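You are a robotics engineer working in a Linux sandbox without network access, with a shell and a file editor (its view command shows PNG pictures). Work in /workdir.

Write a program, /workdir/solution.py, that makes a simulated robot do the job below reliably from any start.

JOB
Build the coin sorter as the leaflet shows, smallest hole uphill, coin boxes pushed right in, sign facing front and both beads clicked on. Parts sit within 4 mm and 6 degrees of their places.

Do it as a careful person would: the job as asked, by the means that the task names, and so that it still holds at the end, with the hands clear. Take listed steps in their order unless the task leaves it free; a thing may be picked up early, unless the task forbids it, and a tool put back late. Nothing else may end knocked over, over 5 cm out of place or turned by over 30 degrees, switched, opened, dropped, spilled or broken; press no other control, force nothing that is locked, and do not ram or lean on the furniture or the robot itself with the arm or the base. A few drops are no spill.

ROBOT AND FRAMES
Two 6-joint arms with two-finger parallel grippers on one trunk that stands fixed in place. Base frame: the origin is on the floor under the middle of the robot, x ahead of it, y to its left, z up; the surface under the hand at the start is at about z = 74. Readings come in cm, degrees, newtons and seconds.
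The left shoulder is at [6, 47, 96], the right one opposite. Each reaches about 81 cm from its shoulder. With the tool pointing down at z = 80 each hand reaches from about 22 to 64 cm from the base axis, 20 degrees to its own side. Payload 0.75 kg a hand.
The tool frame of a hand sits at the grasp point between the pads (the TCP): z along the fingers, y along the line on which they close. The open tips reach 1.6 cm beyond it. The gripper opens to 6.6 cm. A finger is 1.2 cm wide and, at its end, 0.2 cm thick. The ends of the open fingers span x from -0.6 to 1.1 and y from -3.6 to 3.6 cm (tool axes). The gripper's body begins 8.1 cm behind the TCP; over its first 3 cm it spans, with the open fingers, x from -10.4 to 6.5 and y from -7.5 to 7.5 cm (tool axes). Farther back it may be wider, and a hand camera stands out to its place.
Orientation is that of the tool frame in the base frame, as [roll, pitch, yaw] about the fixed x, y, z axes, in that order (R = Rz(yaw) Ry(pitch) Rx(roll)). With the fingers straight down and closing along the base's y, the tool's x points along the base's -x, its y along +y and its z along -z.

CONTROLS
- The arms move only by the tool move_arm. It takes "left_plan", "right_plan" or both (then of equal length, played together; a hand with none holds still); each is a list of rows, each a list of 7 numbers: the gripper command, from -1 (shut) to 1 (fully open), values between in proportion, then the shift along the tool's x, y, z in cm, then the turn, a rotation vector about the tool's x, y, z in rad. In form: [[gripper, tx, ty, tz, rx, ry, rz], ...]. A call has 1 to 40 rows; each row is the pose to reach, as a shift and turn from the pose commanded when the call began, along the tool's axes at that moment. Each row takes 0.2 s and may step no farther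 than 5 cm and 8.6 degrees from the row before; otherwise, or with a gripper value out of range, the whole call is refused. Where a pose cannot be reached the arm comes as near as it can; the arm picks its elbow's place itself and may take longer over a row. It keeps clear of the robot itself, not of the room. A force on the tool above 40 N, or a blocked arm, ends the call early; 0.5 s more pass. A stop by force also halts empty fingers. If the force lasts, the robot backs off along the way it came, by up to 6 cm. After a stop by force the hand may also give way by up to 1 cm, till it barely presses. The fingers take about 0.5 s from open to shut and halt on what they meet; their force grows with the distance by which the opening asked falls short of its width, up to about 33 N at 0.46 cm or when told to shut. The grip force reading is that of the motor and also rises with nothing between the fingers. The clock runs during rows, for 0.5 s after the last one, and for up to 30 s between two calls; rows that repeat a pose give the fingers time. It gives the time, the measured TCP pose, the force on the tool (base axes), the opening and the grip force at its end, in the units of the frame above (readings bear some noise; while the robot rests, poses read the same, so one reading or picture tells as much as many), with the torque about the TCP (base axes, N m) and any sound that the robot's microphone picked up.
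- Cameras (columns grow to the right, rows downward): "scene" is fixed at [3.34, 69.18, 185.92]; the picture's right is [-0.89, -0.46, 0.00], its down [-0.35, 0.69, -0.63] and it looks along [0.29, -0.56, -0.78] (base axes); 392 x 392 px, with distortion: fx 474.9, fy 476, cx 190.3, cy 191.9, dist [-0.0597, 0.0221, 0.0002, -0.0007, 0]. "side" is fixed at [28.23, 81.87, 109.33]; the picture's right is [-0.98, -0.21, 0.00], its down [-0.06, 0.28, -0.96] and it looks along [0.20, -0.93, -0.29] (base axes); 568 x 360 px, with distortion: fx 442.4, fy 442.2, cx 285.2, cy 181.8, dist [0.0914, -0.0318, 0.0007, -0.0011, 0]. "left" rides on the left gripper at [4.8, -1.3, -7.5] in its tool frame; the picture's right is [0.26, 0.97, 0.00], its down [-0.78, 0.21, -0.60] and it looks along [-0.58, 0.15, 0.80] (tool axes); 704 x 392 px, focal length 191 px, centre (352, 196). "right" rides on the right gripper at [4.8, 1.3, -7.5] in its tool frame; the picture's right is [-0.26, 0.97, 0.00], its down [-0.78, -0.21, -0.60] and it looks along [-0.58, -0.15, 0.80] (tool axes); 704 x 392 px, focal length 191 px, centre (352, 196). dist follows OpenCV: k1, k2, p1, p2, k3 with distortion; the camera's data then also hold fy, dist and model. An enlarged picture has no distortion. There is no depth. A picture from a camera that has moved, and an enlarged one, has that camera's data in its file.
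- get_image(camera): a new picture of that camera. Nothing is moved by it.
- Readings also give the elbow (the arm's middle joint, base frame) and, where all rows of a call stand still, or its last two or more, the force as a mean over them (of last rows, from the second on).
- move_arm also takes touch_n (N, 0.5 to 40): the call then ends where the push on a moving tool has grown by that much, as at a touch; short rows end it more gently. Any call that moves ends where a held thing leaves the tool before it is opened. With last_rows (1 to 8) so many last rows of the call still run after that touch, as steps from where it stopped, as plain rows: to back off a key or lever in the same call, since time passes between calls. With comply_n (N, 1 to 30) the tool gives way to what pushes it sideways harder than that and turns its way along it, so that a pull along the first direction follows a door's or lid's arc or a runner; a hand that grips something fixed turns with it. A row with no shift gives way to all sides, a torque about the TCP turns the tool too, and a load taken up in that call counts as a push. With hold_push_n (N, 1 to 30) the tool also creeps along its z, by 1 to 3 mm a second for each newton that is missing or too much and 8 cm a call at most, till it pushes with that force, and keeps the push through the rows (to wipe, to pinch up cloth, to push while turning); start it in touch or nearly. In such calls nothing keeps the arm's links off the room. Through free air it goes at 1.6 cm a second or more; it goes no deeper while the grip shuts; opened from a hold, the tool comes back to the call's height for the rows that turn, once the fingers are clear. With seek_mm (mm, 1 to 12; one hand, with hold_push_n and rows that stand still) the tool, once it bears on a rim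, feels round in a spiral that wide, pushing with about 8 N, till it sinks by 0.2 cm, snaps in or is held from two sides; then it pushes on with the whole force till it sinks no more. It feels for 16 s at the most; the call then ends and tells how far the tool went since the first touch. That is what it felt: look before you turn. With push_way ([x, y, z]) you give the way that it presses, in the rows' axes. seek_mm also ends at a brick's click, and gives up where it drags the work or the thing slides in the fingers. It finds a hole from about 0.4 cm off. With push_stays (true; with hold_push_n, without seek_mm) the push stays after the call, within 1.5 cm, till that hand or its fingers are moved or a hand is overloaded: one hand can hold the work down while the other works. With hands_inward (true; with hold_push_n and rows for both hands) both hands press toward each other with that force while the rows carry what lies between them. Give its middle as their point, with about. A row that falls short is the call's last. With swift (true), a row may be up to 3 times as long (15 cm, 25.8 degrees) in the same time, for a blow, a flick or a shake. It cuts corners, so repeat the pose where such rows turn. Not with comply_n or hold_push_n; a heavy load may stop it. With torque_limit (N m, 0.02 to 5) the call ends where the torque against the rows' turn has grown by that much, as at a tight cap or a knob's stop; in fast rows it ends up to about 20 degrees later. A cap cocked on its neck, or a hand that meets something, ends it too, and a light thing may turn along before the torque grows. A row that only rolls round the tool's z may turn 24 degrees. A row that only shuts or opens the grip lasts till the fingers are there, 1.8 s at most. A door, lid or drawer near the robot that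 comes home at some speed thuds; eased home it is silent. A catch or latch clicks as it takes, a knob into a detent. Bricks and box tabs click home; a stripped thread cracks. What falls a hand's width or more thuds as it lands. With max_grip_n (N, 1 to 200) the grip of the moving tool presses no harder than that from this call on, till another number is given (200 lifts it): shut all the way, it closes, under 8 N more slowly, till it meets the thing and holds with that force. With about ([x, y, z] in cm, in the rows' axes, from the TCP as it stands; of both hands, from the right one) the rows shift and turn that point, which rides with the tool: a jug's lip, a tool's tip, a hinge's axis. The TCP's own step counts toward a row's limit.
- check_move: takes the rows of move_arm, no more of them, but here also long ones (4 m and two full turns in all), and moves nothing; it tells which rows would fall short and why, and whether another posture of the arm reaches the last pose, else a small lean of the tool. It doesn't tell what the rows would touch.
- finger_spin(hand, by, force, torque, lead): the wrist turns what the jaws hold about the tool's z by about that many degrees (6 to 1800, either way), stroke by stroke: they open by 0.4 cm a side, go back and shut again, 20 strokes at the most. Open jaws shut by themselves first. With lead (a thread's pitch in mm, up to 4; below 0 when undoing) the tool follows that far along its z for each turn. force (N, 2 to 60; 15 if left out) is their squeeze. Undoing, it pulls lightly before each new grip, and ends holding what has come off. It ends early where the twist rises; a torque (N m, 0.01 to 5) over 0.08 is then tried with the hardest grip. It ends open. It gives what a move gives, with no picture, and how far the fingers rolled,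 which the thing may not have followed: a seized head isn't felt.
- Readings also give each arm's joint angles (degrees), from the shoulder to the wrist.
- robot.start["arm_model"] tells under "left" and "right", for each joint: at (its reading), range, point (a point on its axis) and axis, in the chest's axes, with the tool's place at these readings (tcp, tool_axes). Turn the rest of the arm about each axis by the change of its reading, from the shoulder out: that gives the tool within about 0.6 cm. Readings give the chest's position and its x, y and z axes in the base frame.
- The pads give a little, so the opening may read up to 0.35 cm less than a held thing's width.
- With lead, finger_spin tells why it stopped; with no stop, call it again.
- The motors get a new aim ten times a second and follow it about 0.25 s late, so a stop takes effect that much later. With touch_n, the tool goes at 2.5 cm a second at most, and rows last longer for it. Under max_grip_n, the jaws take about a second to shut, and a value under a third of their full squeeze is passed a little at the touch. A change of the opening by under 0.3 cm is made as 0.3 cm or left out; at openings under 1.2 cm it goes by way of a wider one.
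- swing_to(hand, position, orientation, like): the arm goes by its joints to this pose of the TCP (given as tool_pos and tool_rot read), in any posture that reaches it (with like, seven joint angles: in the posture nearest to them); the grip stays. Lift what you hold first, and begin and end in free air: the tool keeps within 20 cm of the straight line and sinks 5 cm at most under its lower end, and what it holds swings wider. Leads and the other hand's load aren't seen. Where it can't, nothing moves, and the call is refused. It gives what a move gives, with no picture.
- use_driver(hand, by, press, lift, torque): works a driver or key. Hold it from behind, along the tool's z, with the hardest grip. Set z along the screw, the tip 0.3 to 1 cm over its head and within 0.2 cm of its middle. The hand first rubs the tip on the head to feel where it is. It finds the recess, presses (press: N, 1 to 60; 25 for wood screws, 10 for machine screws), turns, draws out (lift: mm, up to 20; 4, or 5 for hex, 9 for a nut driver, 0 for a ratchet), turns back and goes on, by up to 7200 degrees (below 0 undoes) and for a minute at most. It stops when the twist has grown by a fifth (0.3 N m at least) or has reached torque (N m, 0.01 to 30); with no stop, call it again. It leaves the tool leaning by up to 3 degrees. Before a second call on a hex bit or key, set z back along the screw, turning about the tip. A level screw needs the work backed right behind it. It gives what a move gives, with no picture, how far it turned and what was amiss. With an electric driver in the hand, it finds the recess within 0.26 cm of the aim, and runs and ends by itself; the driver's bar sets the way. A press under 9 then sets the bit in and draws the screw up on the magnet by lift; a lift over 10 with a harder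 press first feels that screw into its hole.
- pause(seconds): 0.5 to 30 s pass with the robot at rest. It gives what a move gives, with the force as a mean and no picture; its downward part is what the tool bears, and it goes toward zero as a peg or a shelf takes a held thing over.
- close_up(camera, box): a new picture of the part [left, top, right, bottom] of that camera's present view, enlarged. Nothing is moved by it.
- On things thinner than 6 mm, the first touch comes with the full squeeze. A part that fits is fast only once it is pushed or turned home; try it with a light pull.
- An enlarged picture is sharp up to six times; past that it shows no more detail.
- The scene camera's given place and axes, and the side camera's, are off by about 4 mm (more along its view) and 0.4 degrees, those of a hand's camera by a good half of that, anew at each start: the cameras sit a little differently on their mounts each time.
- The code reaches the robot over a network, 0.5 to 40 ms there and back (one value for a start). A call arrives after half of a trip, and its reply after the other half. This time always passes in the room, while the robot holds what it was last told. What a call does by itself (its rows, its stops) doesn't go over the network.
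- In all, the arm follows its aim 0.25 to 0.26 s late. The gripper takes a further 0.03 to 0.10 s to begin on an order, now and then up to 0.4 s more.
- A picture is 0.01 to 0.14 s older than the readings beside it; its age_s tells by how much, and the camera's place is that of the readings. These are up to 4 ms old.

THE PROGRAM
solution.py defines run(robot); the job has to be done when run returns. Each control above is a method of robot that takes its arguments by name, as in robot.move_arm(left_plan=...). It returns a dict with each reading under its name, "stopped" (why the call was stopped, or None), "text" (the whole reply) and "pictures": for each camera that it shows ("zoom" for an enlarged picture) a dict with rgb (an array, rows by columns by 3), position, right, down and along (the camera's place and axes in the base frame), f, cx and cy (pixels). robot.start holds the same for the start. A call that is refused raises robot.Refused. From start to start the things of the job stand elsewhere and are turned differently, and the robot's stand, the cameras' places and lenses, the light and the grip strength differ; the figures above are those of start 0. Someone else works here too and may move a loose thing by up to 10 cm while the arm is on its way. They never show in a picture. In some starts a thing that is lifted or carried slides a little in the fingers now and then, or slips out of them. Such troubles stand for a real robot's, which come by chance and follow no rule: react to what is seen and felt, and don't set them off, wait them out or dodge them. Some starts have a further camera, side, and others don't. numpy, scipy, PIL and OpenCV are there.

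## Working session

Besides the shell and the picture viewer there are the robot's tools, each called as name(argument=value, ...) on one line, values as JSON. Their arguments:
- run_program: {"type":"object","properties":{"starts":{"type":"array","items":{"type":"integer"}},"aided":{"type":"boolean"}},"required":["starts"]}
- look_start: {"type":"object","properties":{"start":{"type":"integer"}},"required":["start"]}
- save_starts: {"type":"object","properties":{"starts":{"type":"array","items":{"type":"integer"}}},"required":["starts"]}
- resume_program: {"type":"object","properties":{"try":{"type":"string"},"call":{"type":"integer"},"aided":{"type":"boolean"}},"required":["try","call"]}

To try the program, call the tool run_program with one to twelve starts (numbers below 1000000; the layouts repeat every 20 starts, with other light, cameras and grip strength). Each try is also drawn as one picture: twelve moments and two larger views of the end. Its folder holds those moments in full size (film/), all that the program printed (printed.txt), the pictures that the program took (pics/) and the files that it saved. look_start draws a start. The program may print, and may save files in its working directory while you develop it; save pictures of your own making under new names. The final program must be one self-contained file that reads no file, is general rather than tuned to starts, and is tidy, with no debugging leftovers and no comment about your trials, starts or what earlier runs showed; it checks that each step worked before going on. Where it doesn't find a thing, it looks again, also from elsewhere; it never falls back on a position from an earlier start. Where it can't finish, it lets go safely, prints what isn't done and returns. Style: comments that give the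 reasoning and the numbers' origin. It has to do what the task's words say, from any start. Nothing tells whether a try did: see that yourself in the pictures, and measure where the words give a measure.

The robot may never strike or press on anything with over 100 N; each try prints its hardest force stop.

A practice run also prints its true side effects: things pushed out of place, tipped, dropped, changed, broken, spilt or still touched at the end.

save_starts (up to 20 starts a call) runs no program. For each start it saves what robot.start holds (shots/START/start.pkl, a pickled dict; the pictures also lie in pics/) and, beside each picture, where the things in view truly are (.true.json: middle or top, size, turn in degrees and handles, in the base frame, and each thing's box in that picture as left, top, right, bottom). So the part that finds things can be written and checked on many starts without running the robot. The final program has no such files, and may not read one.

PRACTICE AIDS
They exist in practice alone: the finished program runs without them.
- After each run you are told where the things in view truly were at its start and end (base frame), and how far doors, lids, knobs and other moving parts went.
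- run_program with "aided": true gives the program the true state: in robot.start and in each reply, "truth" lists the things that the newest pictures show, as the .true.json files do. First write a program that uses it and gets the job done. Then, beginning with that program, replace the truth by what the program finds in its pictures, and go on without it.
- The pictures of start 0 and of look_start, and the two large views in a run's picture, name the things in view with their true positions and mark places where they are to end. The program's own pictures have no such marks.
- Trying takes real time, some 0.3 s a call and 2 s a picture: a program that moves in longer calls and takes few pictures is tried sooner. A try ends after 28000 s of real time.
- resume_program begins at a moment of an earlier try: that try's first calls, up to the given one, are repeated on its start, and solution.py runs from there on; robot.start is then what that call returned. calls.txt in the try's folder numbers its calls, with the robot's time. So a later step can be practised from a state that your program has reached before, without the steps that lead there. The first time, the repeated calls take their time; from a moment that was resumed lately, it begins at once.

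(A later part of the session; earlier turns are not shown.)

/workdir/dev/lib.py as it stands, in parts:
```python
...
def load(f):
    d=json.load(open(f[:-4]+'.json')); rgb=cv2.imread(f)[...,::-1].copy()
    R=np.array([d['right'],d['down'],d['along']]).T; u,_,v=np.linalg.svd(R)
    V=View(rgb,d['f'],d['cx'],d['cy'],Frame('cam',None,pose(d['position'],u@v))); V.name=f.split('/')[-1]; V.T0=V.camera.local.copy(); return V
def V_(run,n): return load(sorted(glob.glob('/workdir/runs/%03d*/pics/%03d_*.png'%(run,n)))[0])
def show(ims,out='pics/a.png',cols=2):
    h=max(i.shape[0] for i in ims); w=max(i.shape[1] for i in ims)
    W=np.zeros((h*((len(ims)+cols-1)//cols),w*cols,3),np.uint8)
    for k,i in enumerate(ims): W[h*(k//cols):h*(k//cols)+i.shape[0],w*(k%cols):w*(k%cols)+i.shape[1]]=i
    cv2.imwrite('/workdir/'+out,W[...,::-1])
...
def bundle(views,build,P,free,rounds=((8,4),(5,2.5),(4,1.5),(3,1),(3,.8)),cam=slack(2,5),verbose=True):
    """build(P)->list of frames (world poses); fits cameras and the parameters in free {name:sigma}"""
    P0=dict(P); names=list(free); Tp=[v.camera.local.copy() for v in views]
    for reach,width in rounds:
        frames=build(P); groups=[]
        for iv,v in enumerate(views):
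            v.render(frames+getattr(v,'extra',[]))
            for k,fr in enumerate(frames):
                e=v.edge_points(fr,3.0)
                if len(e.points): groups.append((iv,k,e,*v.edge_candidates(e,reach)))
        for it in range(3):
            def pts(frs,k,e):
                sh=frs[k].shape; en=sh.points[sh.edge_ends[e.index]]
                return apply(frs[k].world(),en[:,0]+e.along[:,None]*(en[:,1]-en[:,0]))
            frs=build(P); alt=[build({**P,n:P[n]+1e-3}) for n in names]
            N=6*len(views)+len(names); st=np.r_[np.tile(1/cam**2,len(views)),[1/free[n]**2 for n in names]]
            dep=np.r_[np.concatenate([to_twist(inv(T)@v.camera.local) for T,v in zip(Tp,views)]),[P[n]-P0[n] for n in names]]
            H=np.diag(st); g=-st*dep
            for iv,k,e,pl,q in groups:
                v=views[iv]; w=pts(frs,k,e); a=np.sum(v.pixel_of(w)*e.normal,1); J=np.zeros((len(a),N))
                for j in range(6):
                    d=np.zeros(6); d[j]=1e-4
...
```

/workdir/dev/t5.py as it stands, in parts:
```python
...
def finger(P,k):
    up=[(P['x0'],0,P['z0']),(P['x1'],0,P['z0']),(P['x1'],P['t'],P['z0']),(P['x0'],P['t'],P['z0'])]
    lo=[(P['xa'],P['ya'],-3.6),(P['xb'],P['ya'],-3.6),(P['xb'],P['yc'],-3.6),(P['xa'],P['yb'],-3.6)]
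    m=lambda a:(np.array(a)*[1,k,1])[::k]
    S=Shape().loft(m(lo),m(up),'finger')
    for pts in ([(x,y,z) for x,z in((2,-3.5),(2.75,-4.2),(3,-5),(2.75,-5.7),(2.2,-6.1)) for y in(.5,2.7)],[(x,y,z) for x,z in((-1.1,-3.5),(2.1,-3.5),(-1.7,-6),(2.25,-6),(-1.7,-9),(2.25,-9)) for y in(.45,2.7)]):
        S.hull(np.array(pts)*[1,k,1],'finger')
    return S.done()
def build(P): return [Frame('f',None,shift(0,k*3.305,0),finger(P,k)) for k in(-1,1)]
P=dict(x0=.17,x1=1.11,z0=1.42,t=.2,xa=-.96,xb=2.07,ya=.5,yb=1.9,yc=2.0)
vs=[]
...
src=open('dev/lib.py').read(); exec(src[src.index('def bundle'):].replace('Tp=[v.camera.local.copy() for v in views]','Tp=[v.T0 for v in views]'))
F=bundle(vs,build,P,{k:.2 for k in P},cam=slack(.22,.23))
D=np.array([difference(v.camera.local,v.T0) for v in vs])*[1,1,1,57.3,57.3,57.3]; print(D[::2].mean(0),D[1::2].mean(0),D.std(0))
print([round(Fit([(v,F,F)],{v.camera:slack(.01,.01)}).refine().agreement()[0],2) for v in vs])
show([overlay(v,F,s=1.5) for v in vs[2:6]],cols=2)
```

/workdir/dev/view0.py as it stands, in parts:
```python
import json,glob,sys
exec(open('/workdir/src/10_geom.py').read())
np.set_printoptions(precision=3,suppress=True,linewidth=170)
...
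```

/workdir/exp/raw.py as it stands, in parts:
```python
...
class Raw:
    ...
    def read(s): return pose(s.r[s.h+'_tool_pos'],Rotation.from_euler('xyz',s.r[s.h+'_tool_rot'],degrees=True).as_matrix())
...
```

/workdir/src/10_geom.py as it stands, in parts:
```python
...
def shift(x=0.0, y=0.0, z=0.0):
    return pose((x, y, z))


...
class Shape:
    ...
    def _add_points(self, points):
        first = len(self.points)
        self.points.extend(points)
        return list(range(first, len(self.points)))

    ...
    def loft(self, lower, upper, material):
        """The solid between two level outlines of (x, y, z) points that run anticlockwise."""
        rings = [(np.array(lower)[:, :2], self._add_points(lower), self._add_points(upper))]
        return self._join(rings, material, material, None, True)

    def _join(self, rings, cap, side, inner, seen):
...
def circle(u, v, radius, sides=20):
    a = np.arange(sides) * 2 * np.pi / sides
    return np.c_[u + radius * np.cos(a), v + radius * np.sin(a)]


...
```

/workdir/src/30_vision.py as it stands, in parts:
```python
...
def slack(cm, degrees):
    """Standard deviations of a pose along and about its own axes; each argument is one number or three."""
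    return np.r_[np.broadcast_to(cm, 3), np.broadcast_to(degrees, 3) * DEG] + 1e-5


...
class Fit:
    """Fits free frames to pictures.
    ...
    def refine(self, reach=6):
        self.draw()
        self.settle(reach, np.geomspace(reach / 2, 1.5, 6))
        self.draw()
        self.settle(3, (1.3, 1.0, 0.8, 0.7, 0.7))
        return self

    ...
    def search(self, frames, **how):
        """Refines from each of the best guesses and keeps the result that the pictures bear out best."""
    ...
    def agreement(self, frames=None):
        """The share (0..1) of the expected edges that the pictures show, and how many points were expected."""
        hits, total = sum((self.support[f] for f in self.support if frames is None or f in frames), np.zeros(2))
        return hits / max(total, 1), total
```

View /workdir/pics/a.png

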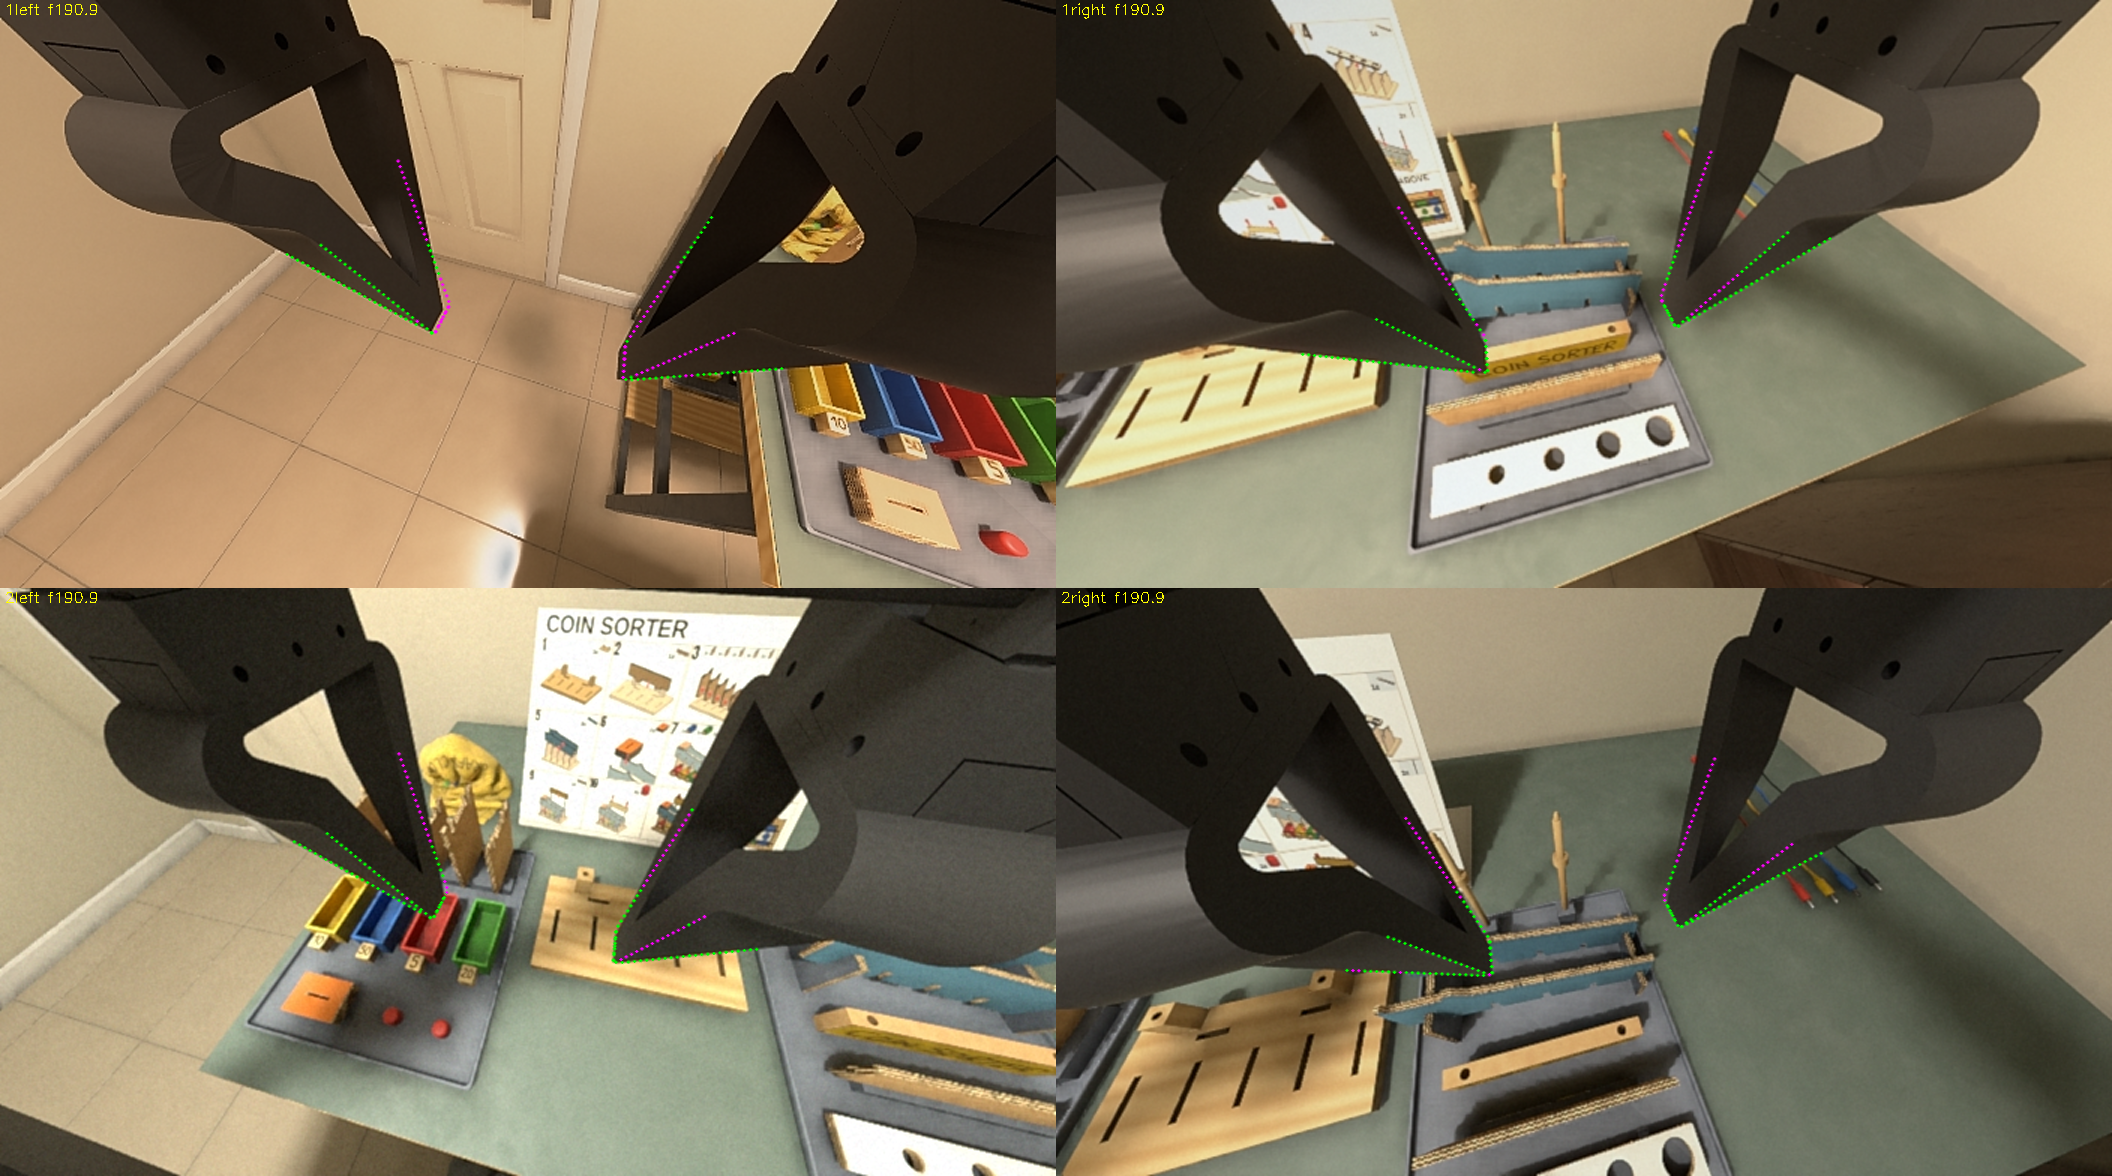

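```bash
cd /workdir && python3 - <<'E'
s=open('src/10_geom.py').read()
s=s.replace('''        """The solid between two level outlines of (x, y, z) points that run anticlockwise."""
        rings = [(np.array(lower)[:, :2], self._add_points(lower), self._add_points(upper))]
        return self._join(rings, material, material, None, True)
''','''        """The solid between two level outlines of (x, y, z) points, anticlockwise. Only its outline is looked for."""
        rings = [(np.array(lower)[:, :2], self._add_points(lower), self._add_points(upper))]
        self._join(rings, material, material, None, True)
        self.edge_list = [(*edge[:4], False) for edge in self.edge_list]
        return self
''')
open('src/10_geom.py','w').write(s)
s=open('dev/t5.py').read()
s=s.replace("(P['xb'],P['ya'],-3.6)","(P['xb'],.5,-3.6)").replace("(P['x1'],P['t'],P['z0']),(P['x0'],P['t'],P['z0'])","(P['x1'],.15,P['z0']),(P['x0'],.15,P['z0'])").replace("P['yb']","2.4")
s=s.replace("P=dict(x0=.17,x1=1.11,z0=1.42,t=.2,xa=-.96,xb=2.07,ya=.5,yb=1.9,yc=2.0)","P=dict(x0=-.4,x1=.9,z0=1.6,xa=-1.6,xb=1.85,ya=.4,yc=2.55)")
s=s.replace("F=bundle(vs,build,P,{k:.2 for k in P},cam=slack(.22,.23))","""for it in range(3):
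    F=bundle(vs,build,P,{k:.3 for k in P},cam=slack(.22,.23))
    for v in vs:
        v.camera.local=v.T0.copy(); Fit([(v,F,F)],{v.camera:slack(.25,.25)}).search([v.camera])""")
open('dev/t5.py','w').write(s.replace("[round(Fit([(v,F,F)],{v.camera:slack(.01,.01)}).refine().agreement()[0],2) for v in vs]","np.array([Fit([(v,F,F)],{v.camera:slack(.01,.01)}).refine().agreement()[0] for v in vs])"))
E
time python3 dev/t5.py
```

```text
[array([ 4.71, -1.31, -7.54]), array([ 4.72,  1.24, -7.44]), array([ 4.74, -1.25, -7.52]), array([ 4.76,  1.28, -7.42]), array([ 4.81, -1.29, -7.54]), array([ 4.79,  1.23, -7.44])] [190.9]
x0=-0.186(0.035) x1=0.823(0.035) z0=1.671(0.020) xa=-2.041(0.043) xb=1.856(0.044) ya=0.507(0.014) yc=2.540(0.085)
x0=-0.187(0.035) x1=0.821(0.035) z0=1.736(0.019) xa=-2.102(0.043) xb=1.857(0.043) ya=0.531(0.014) yc=2.600(0.084)
x0=-0.187(0.035) x1=0.822(0.035) z0=1.774(0.019) xa=-2.137(0.043) xb=1.851(0.044) ya=0.546(0.014) yc=2.662(0.085)
[ 0.011 -0.029  0.203 -0.03   0.025 -0.04 ] [-0.011 -0.058  0.123  0.039  0.019  0.004] [0.185 0.138 0.199 0.072 0.046 0.115]
[0.942 0.936 0.856 0.928 0.965 0.889 0.868 0.945 0.884 0.92  0.964 0.895 0.971 0.947 0.876 0.943 0.94  0.921 0.928 0.919 0.949 0.929 0.949 0.943 0.959 0.929 0.92  0.926
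 0.949 0.902 0.854 0.892 0.848 0.924 0.949 0.912 0.964 0.929 0.885 0.935]
real	0m34.361s
user	0m39.461s
sys	0m1.410s
```

View /workdir/pics/a.png

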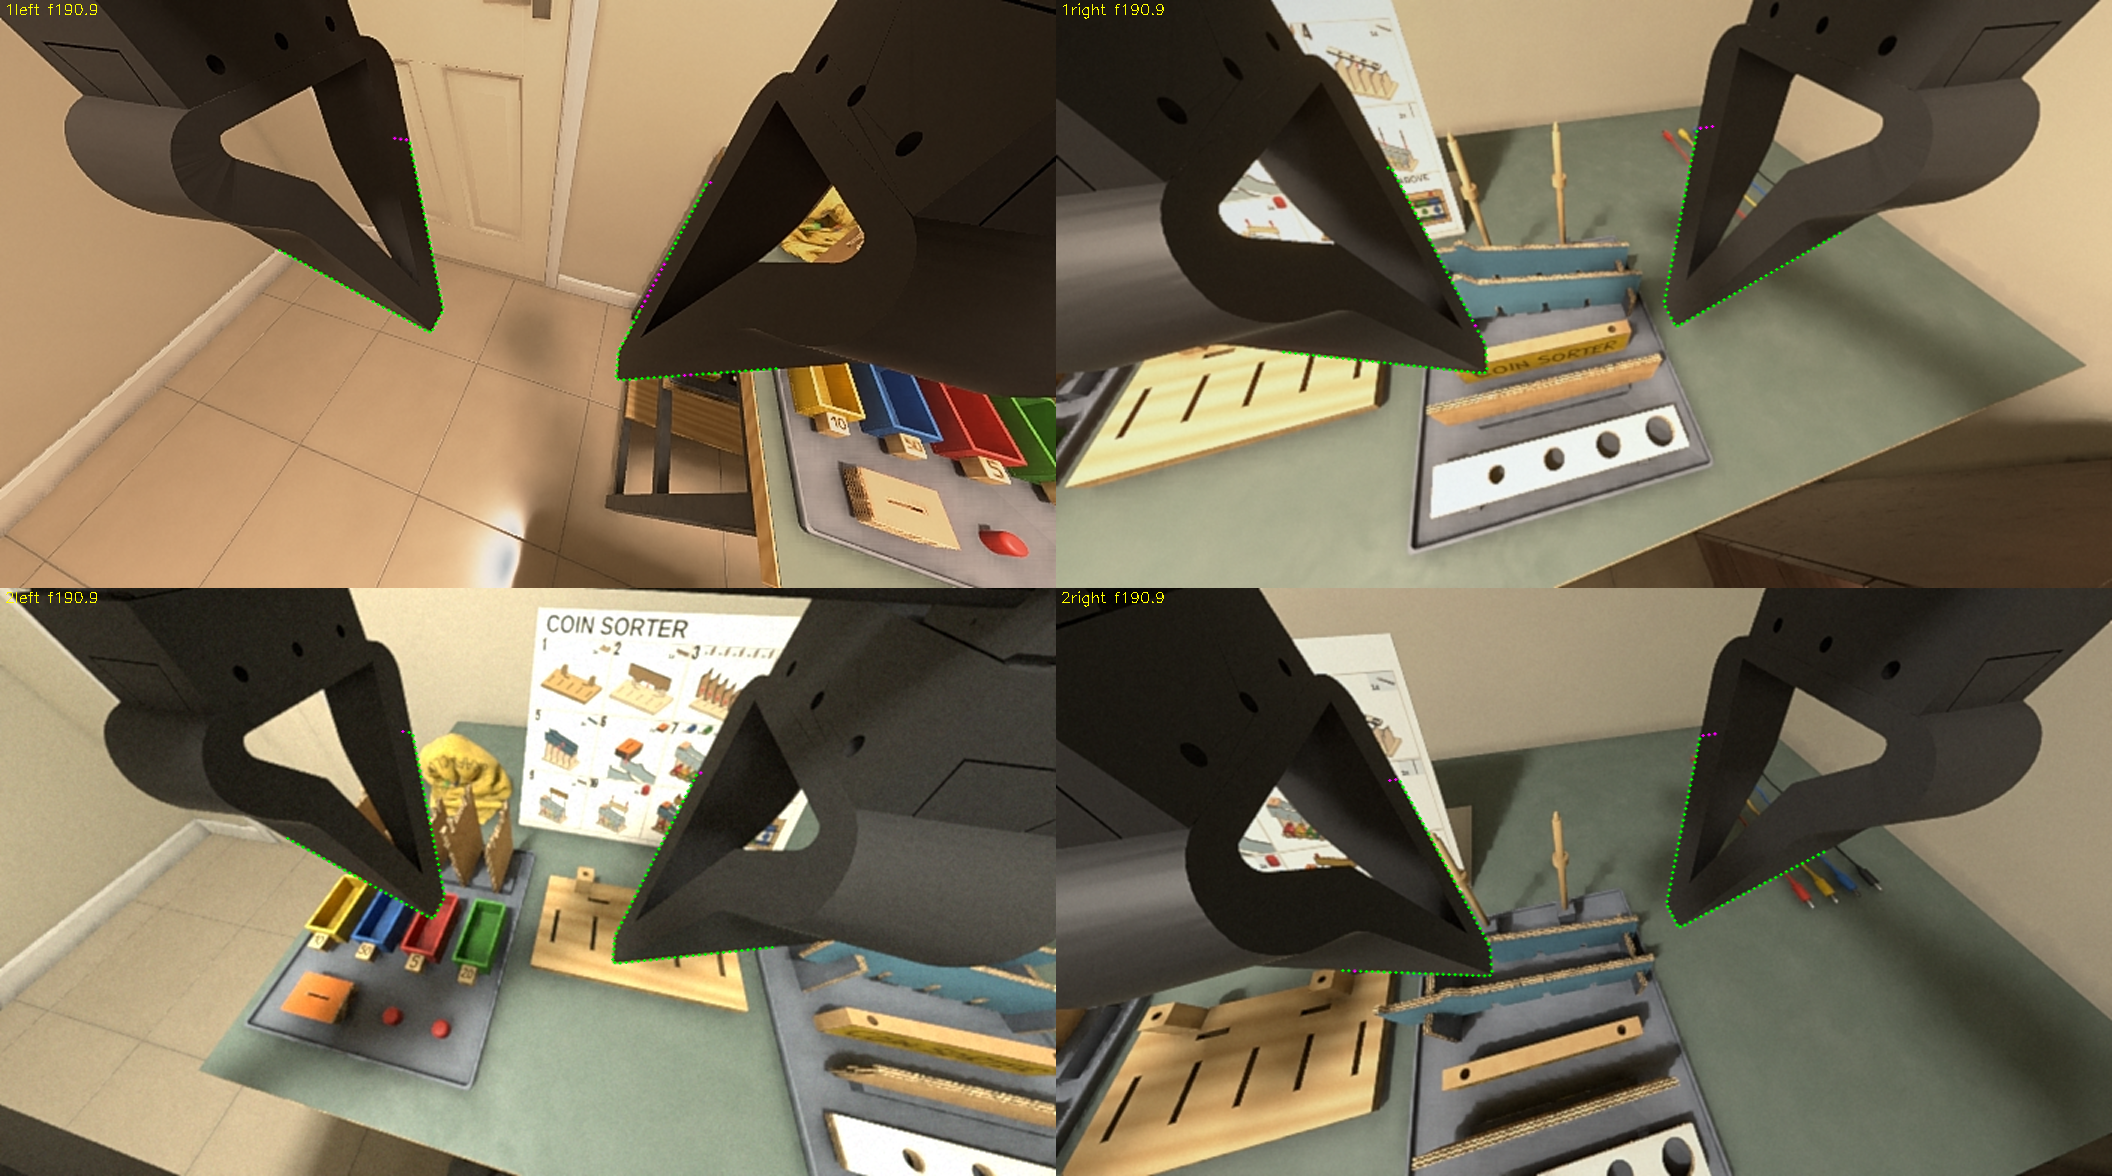

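```bash
cd /workdir && python3 - <<'E'
s=open('dev/t5.py').read()
s=s.replace("shift(0,k*3.305,0)","shift(0,k*(W/2+P['y0']),0)").replace("def build(P)","def build(P,W=6.61)")
s=s.replace("P=dict(x0=-.4,x1=.9,z0=1.6,xa=-1.6,xb=1.85,ya=.4,yc=2.55)","P=dict(x0=-.19,x1=.82,z0=1.6,xa=-2.1,xb=1.85,ya=.55,yc=2.6,y0=0)")
s=s.replace("{k:.3 for k in P}","{k:.3 for k in P if k!='z0'}").replace("range(3):\n    F=b","range(2):\n    F=b")
s=s[:s.index('show([')]+'''
import re
W=dict(zip((36,38,40,43,45),[None]*5))
print(open('runs/009_start0/calls.txt').read().split('\\n')[33:36])
T0=vs[1].T0
for n,w in zip((36,38,40,43,45),(6.61,4.3,2,.66,0)):
    v=V_(9,n); v.camera.local=vs[1].camera.local.copy(); F=build(P,w)
    f=Fit([(v,F,F)],{F[0]:slack((.02,.3,.02),0),F[1]:slack((.02,.3,.02),0)}).search(F)
    print(n,w,F[0].local[:3,3],F[1].local[:3,3],f.agreement())
'''
open('dev/t5.py','w').write(s)
E
time python3 dev/t5.py; grep -n " w " runs/009_start0/printed.txt | head -3
```

```text
[array([ 4.71, -1.31, -7.54]), array([ 4.72,  1.24, -7.44]), array([ 4.74, -1.25, -7.52]), array([ 4.76,  1.28, -7.42]), array([ 4.81, -1.29, -7.54]), array([ 4.79,  1.23, -7.44])] [190.9]
x0=-0.125(0.038) x1=0.874(0.036) xa=-2.035(0.050) xb=1.864(0.045) ya=0.539(0.014) yc=2.601(0.085) y0=-0.045(0.010)
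x0=-0.120(0.038) x1=0.878(0.036) xa=-2.031(0.050) xb=1.869(0.045) ya=0.540(0.014) yc=2.600(0.085) y0=-0.046(0.010)
[ 0.01  -0.013  0.166 -0.032  0.024 -0.043] [-0.012 -0.071  0.085  0.051  0.021  0.01 ] [0.184 0.139 0.196 0.074 0.046 0.114]
[0.953 0.939 0.854 0.939 0.965 0.892 0.873 0.947 0.882 0.931 0.973 0.908 0.979 0.952 0.88  0.937 0.937 0.933 0.929 0.925 0.949 0.934 0.936 0.948 0.955 0.941 0.917 0.934
 0.948 0.905 0.854 0.899 0.842 0.935 0.942 0.914 0.959 0.939 0.89  0.935]
['34 31.3 s move_arm', '35 31.3 s get_image', '36 33.0 s move_arm']
36 6.61 [-0.004 -3.264 -0.001] [0.004 3.257 0.002] (np.float64(0.9167131759766469), np.float64(131.0))
38 4.3 [-0.004 -2.129 -0.004] [0.001 2.115 0.   ] (np.float64(0.9673601762129233), np.float64(117.0))
40 2 [-0.005 -0.993 -0.002] [-0.003  0.975 -0.001] (np.float64(0.9780454754718004), np.float64(102.0))
43 0.66 [-0.007 -0.3   -0.005] [-0.006  0.281 -0.002] (np.float64(0.9741252969149431), np.float64(75.0))
45 0 [0.001 0.155 0.001] [-0.006 -0.132 -0.002] (np.float64(0.9709749990823173), np.float64(34.6))
real	0m26.556s
user	0m29.511s
sys	0m1.448s
```

```bash
cd /workdir
python3 - <<'E'
import pickle,numpy as np,cv2
ims=[]
for s in (0,3,9,5):
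    st=pickle.load(open('shots/%d/start.pkl'%s,'rb'))
    row=[]
    for cam in('scene','side'):
        p=st['pictures'][cam]; sc=480/p['rgb'].shape[0]; im=cv2.resize((255*(p['rgb']/255.)**.6).astype('u1'),None,fx=sc,fy=sc)
        def pr(P):
            d=np.array(P,float)-p['position']; z=d@p['along']
            x,y=d@p['right']/z,d@p['down']/z; r=x*x+y*y; k=1+p['dist'][0]*r+p['dist'][1]*r*r
            return (int((p['cx']+p['f']*x*k)*sc),int((p['cy']+p['fy']*y*k)*sc))
        for x,z,c in((16,83,(255,0,0)),(12,83,(0,255,0)),(16,74,(0,255,255))):
            for y in range(-60,50,3): cv2.circle(im,pr([x,y,z]),1,c,-1)
        W=np.zeros((480,480 if cam=='scene' else 760,3),'u1'); W[:,:im.shape[1]]=im[:,:W.shape[1]]; row.append(W)
    ims.append(np.hstack(row))
cv2.imwrite('pics/a.png',np.vstack(ims[:3])[...,::-1])
E
```

```text
(no output)
```

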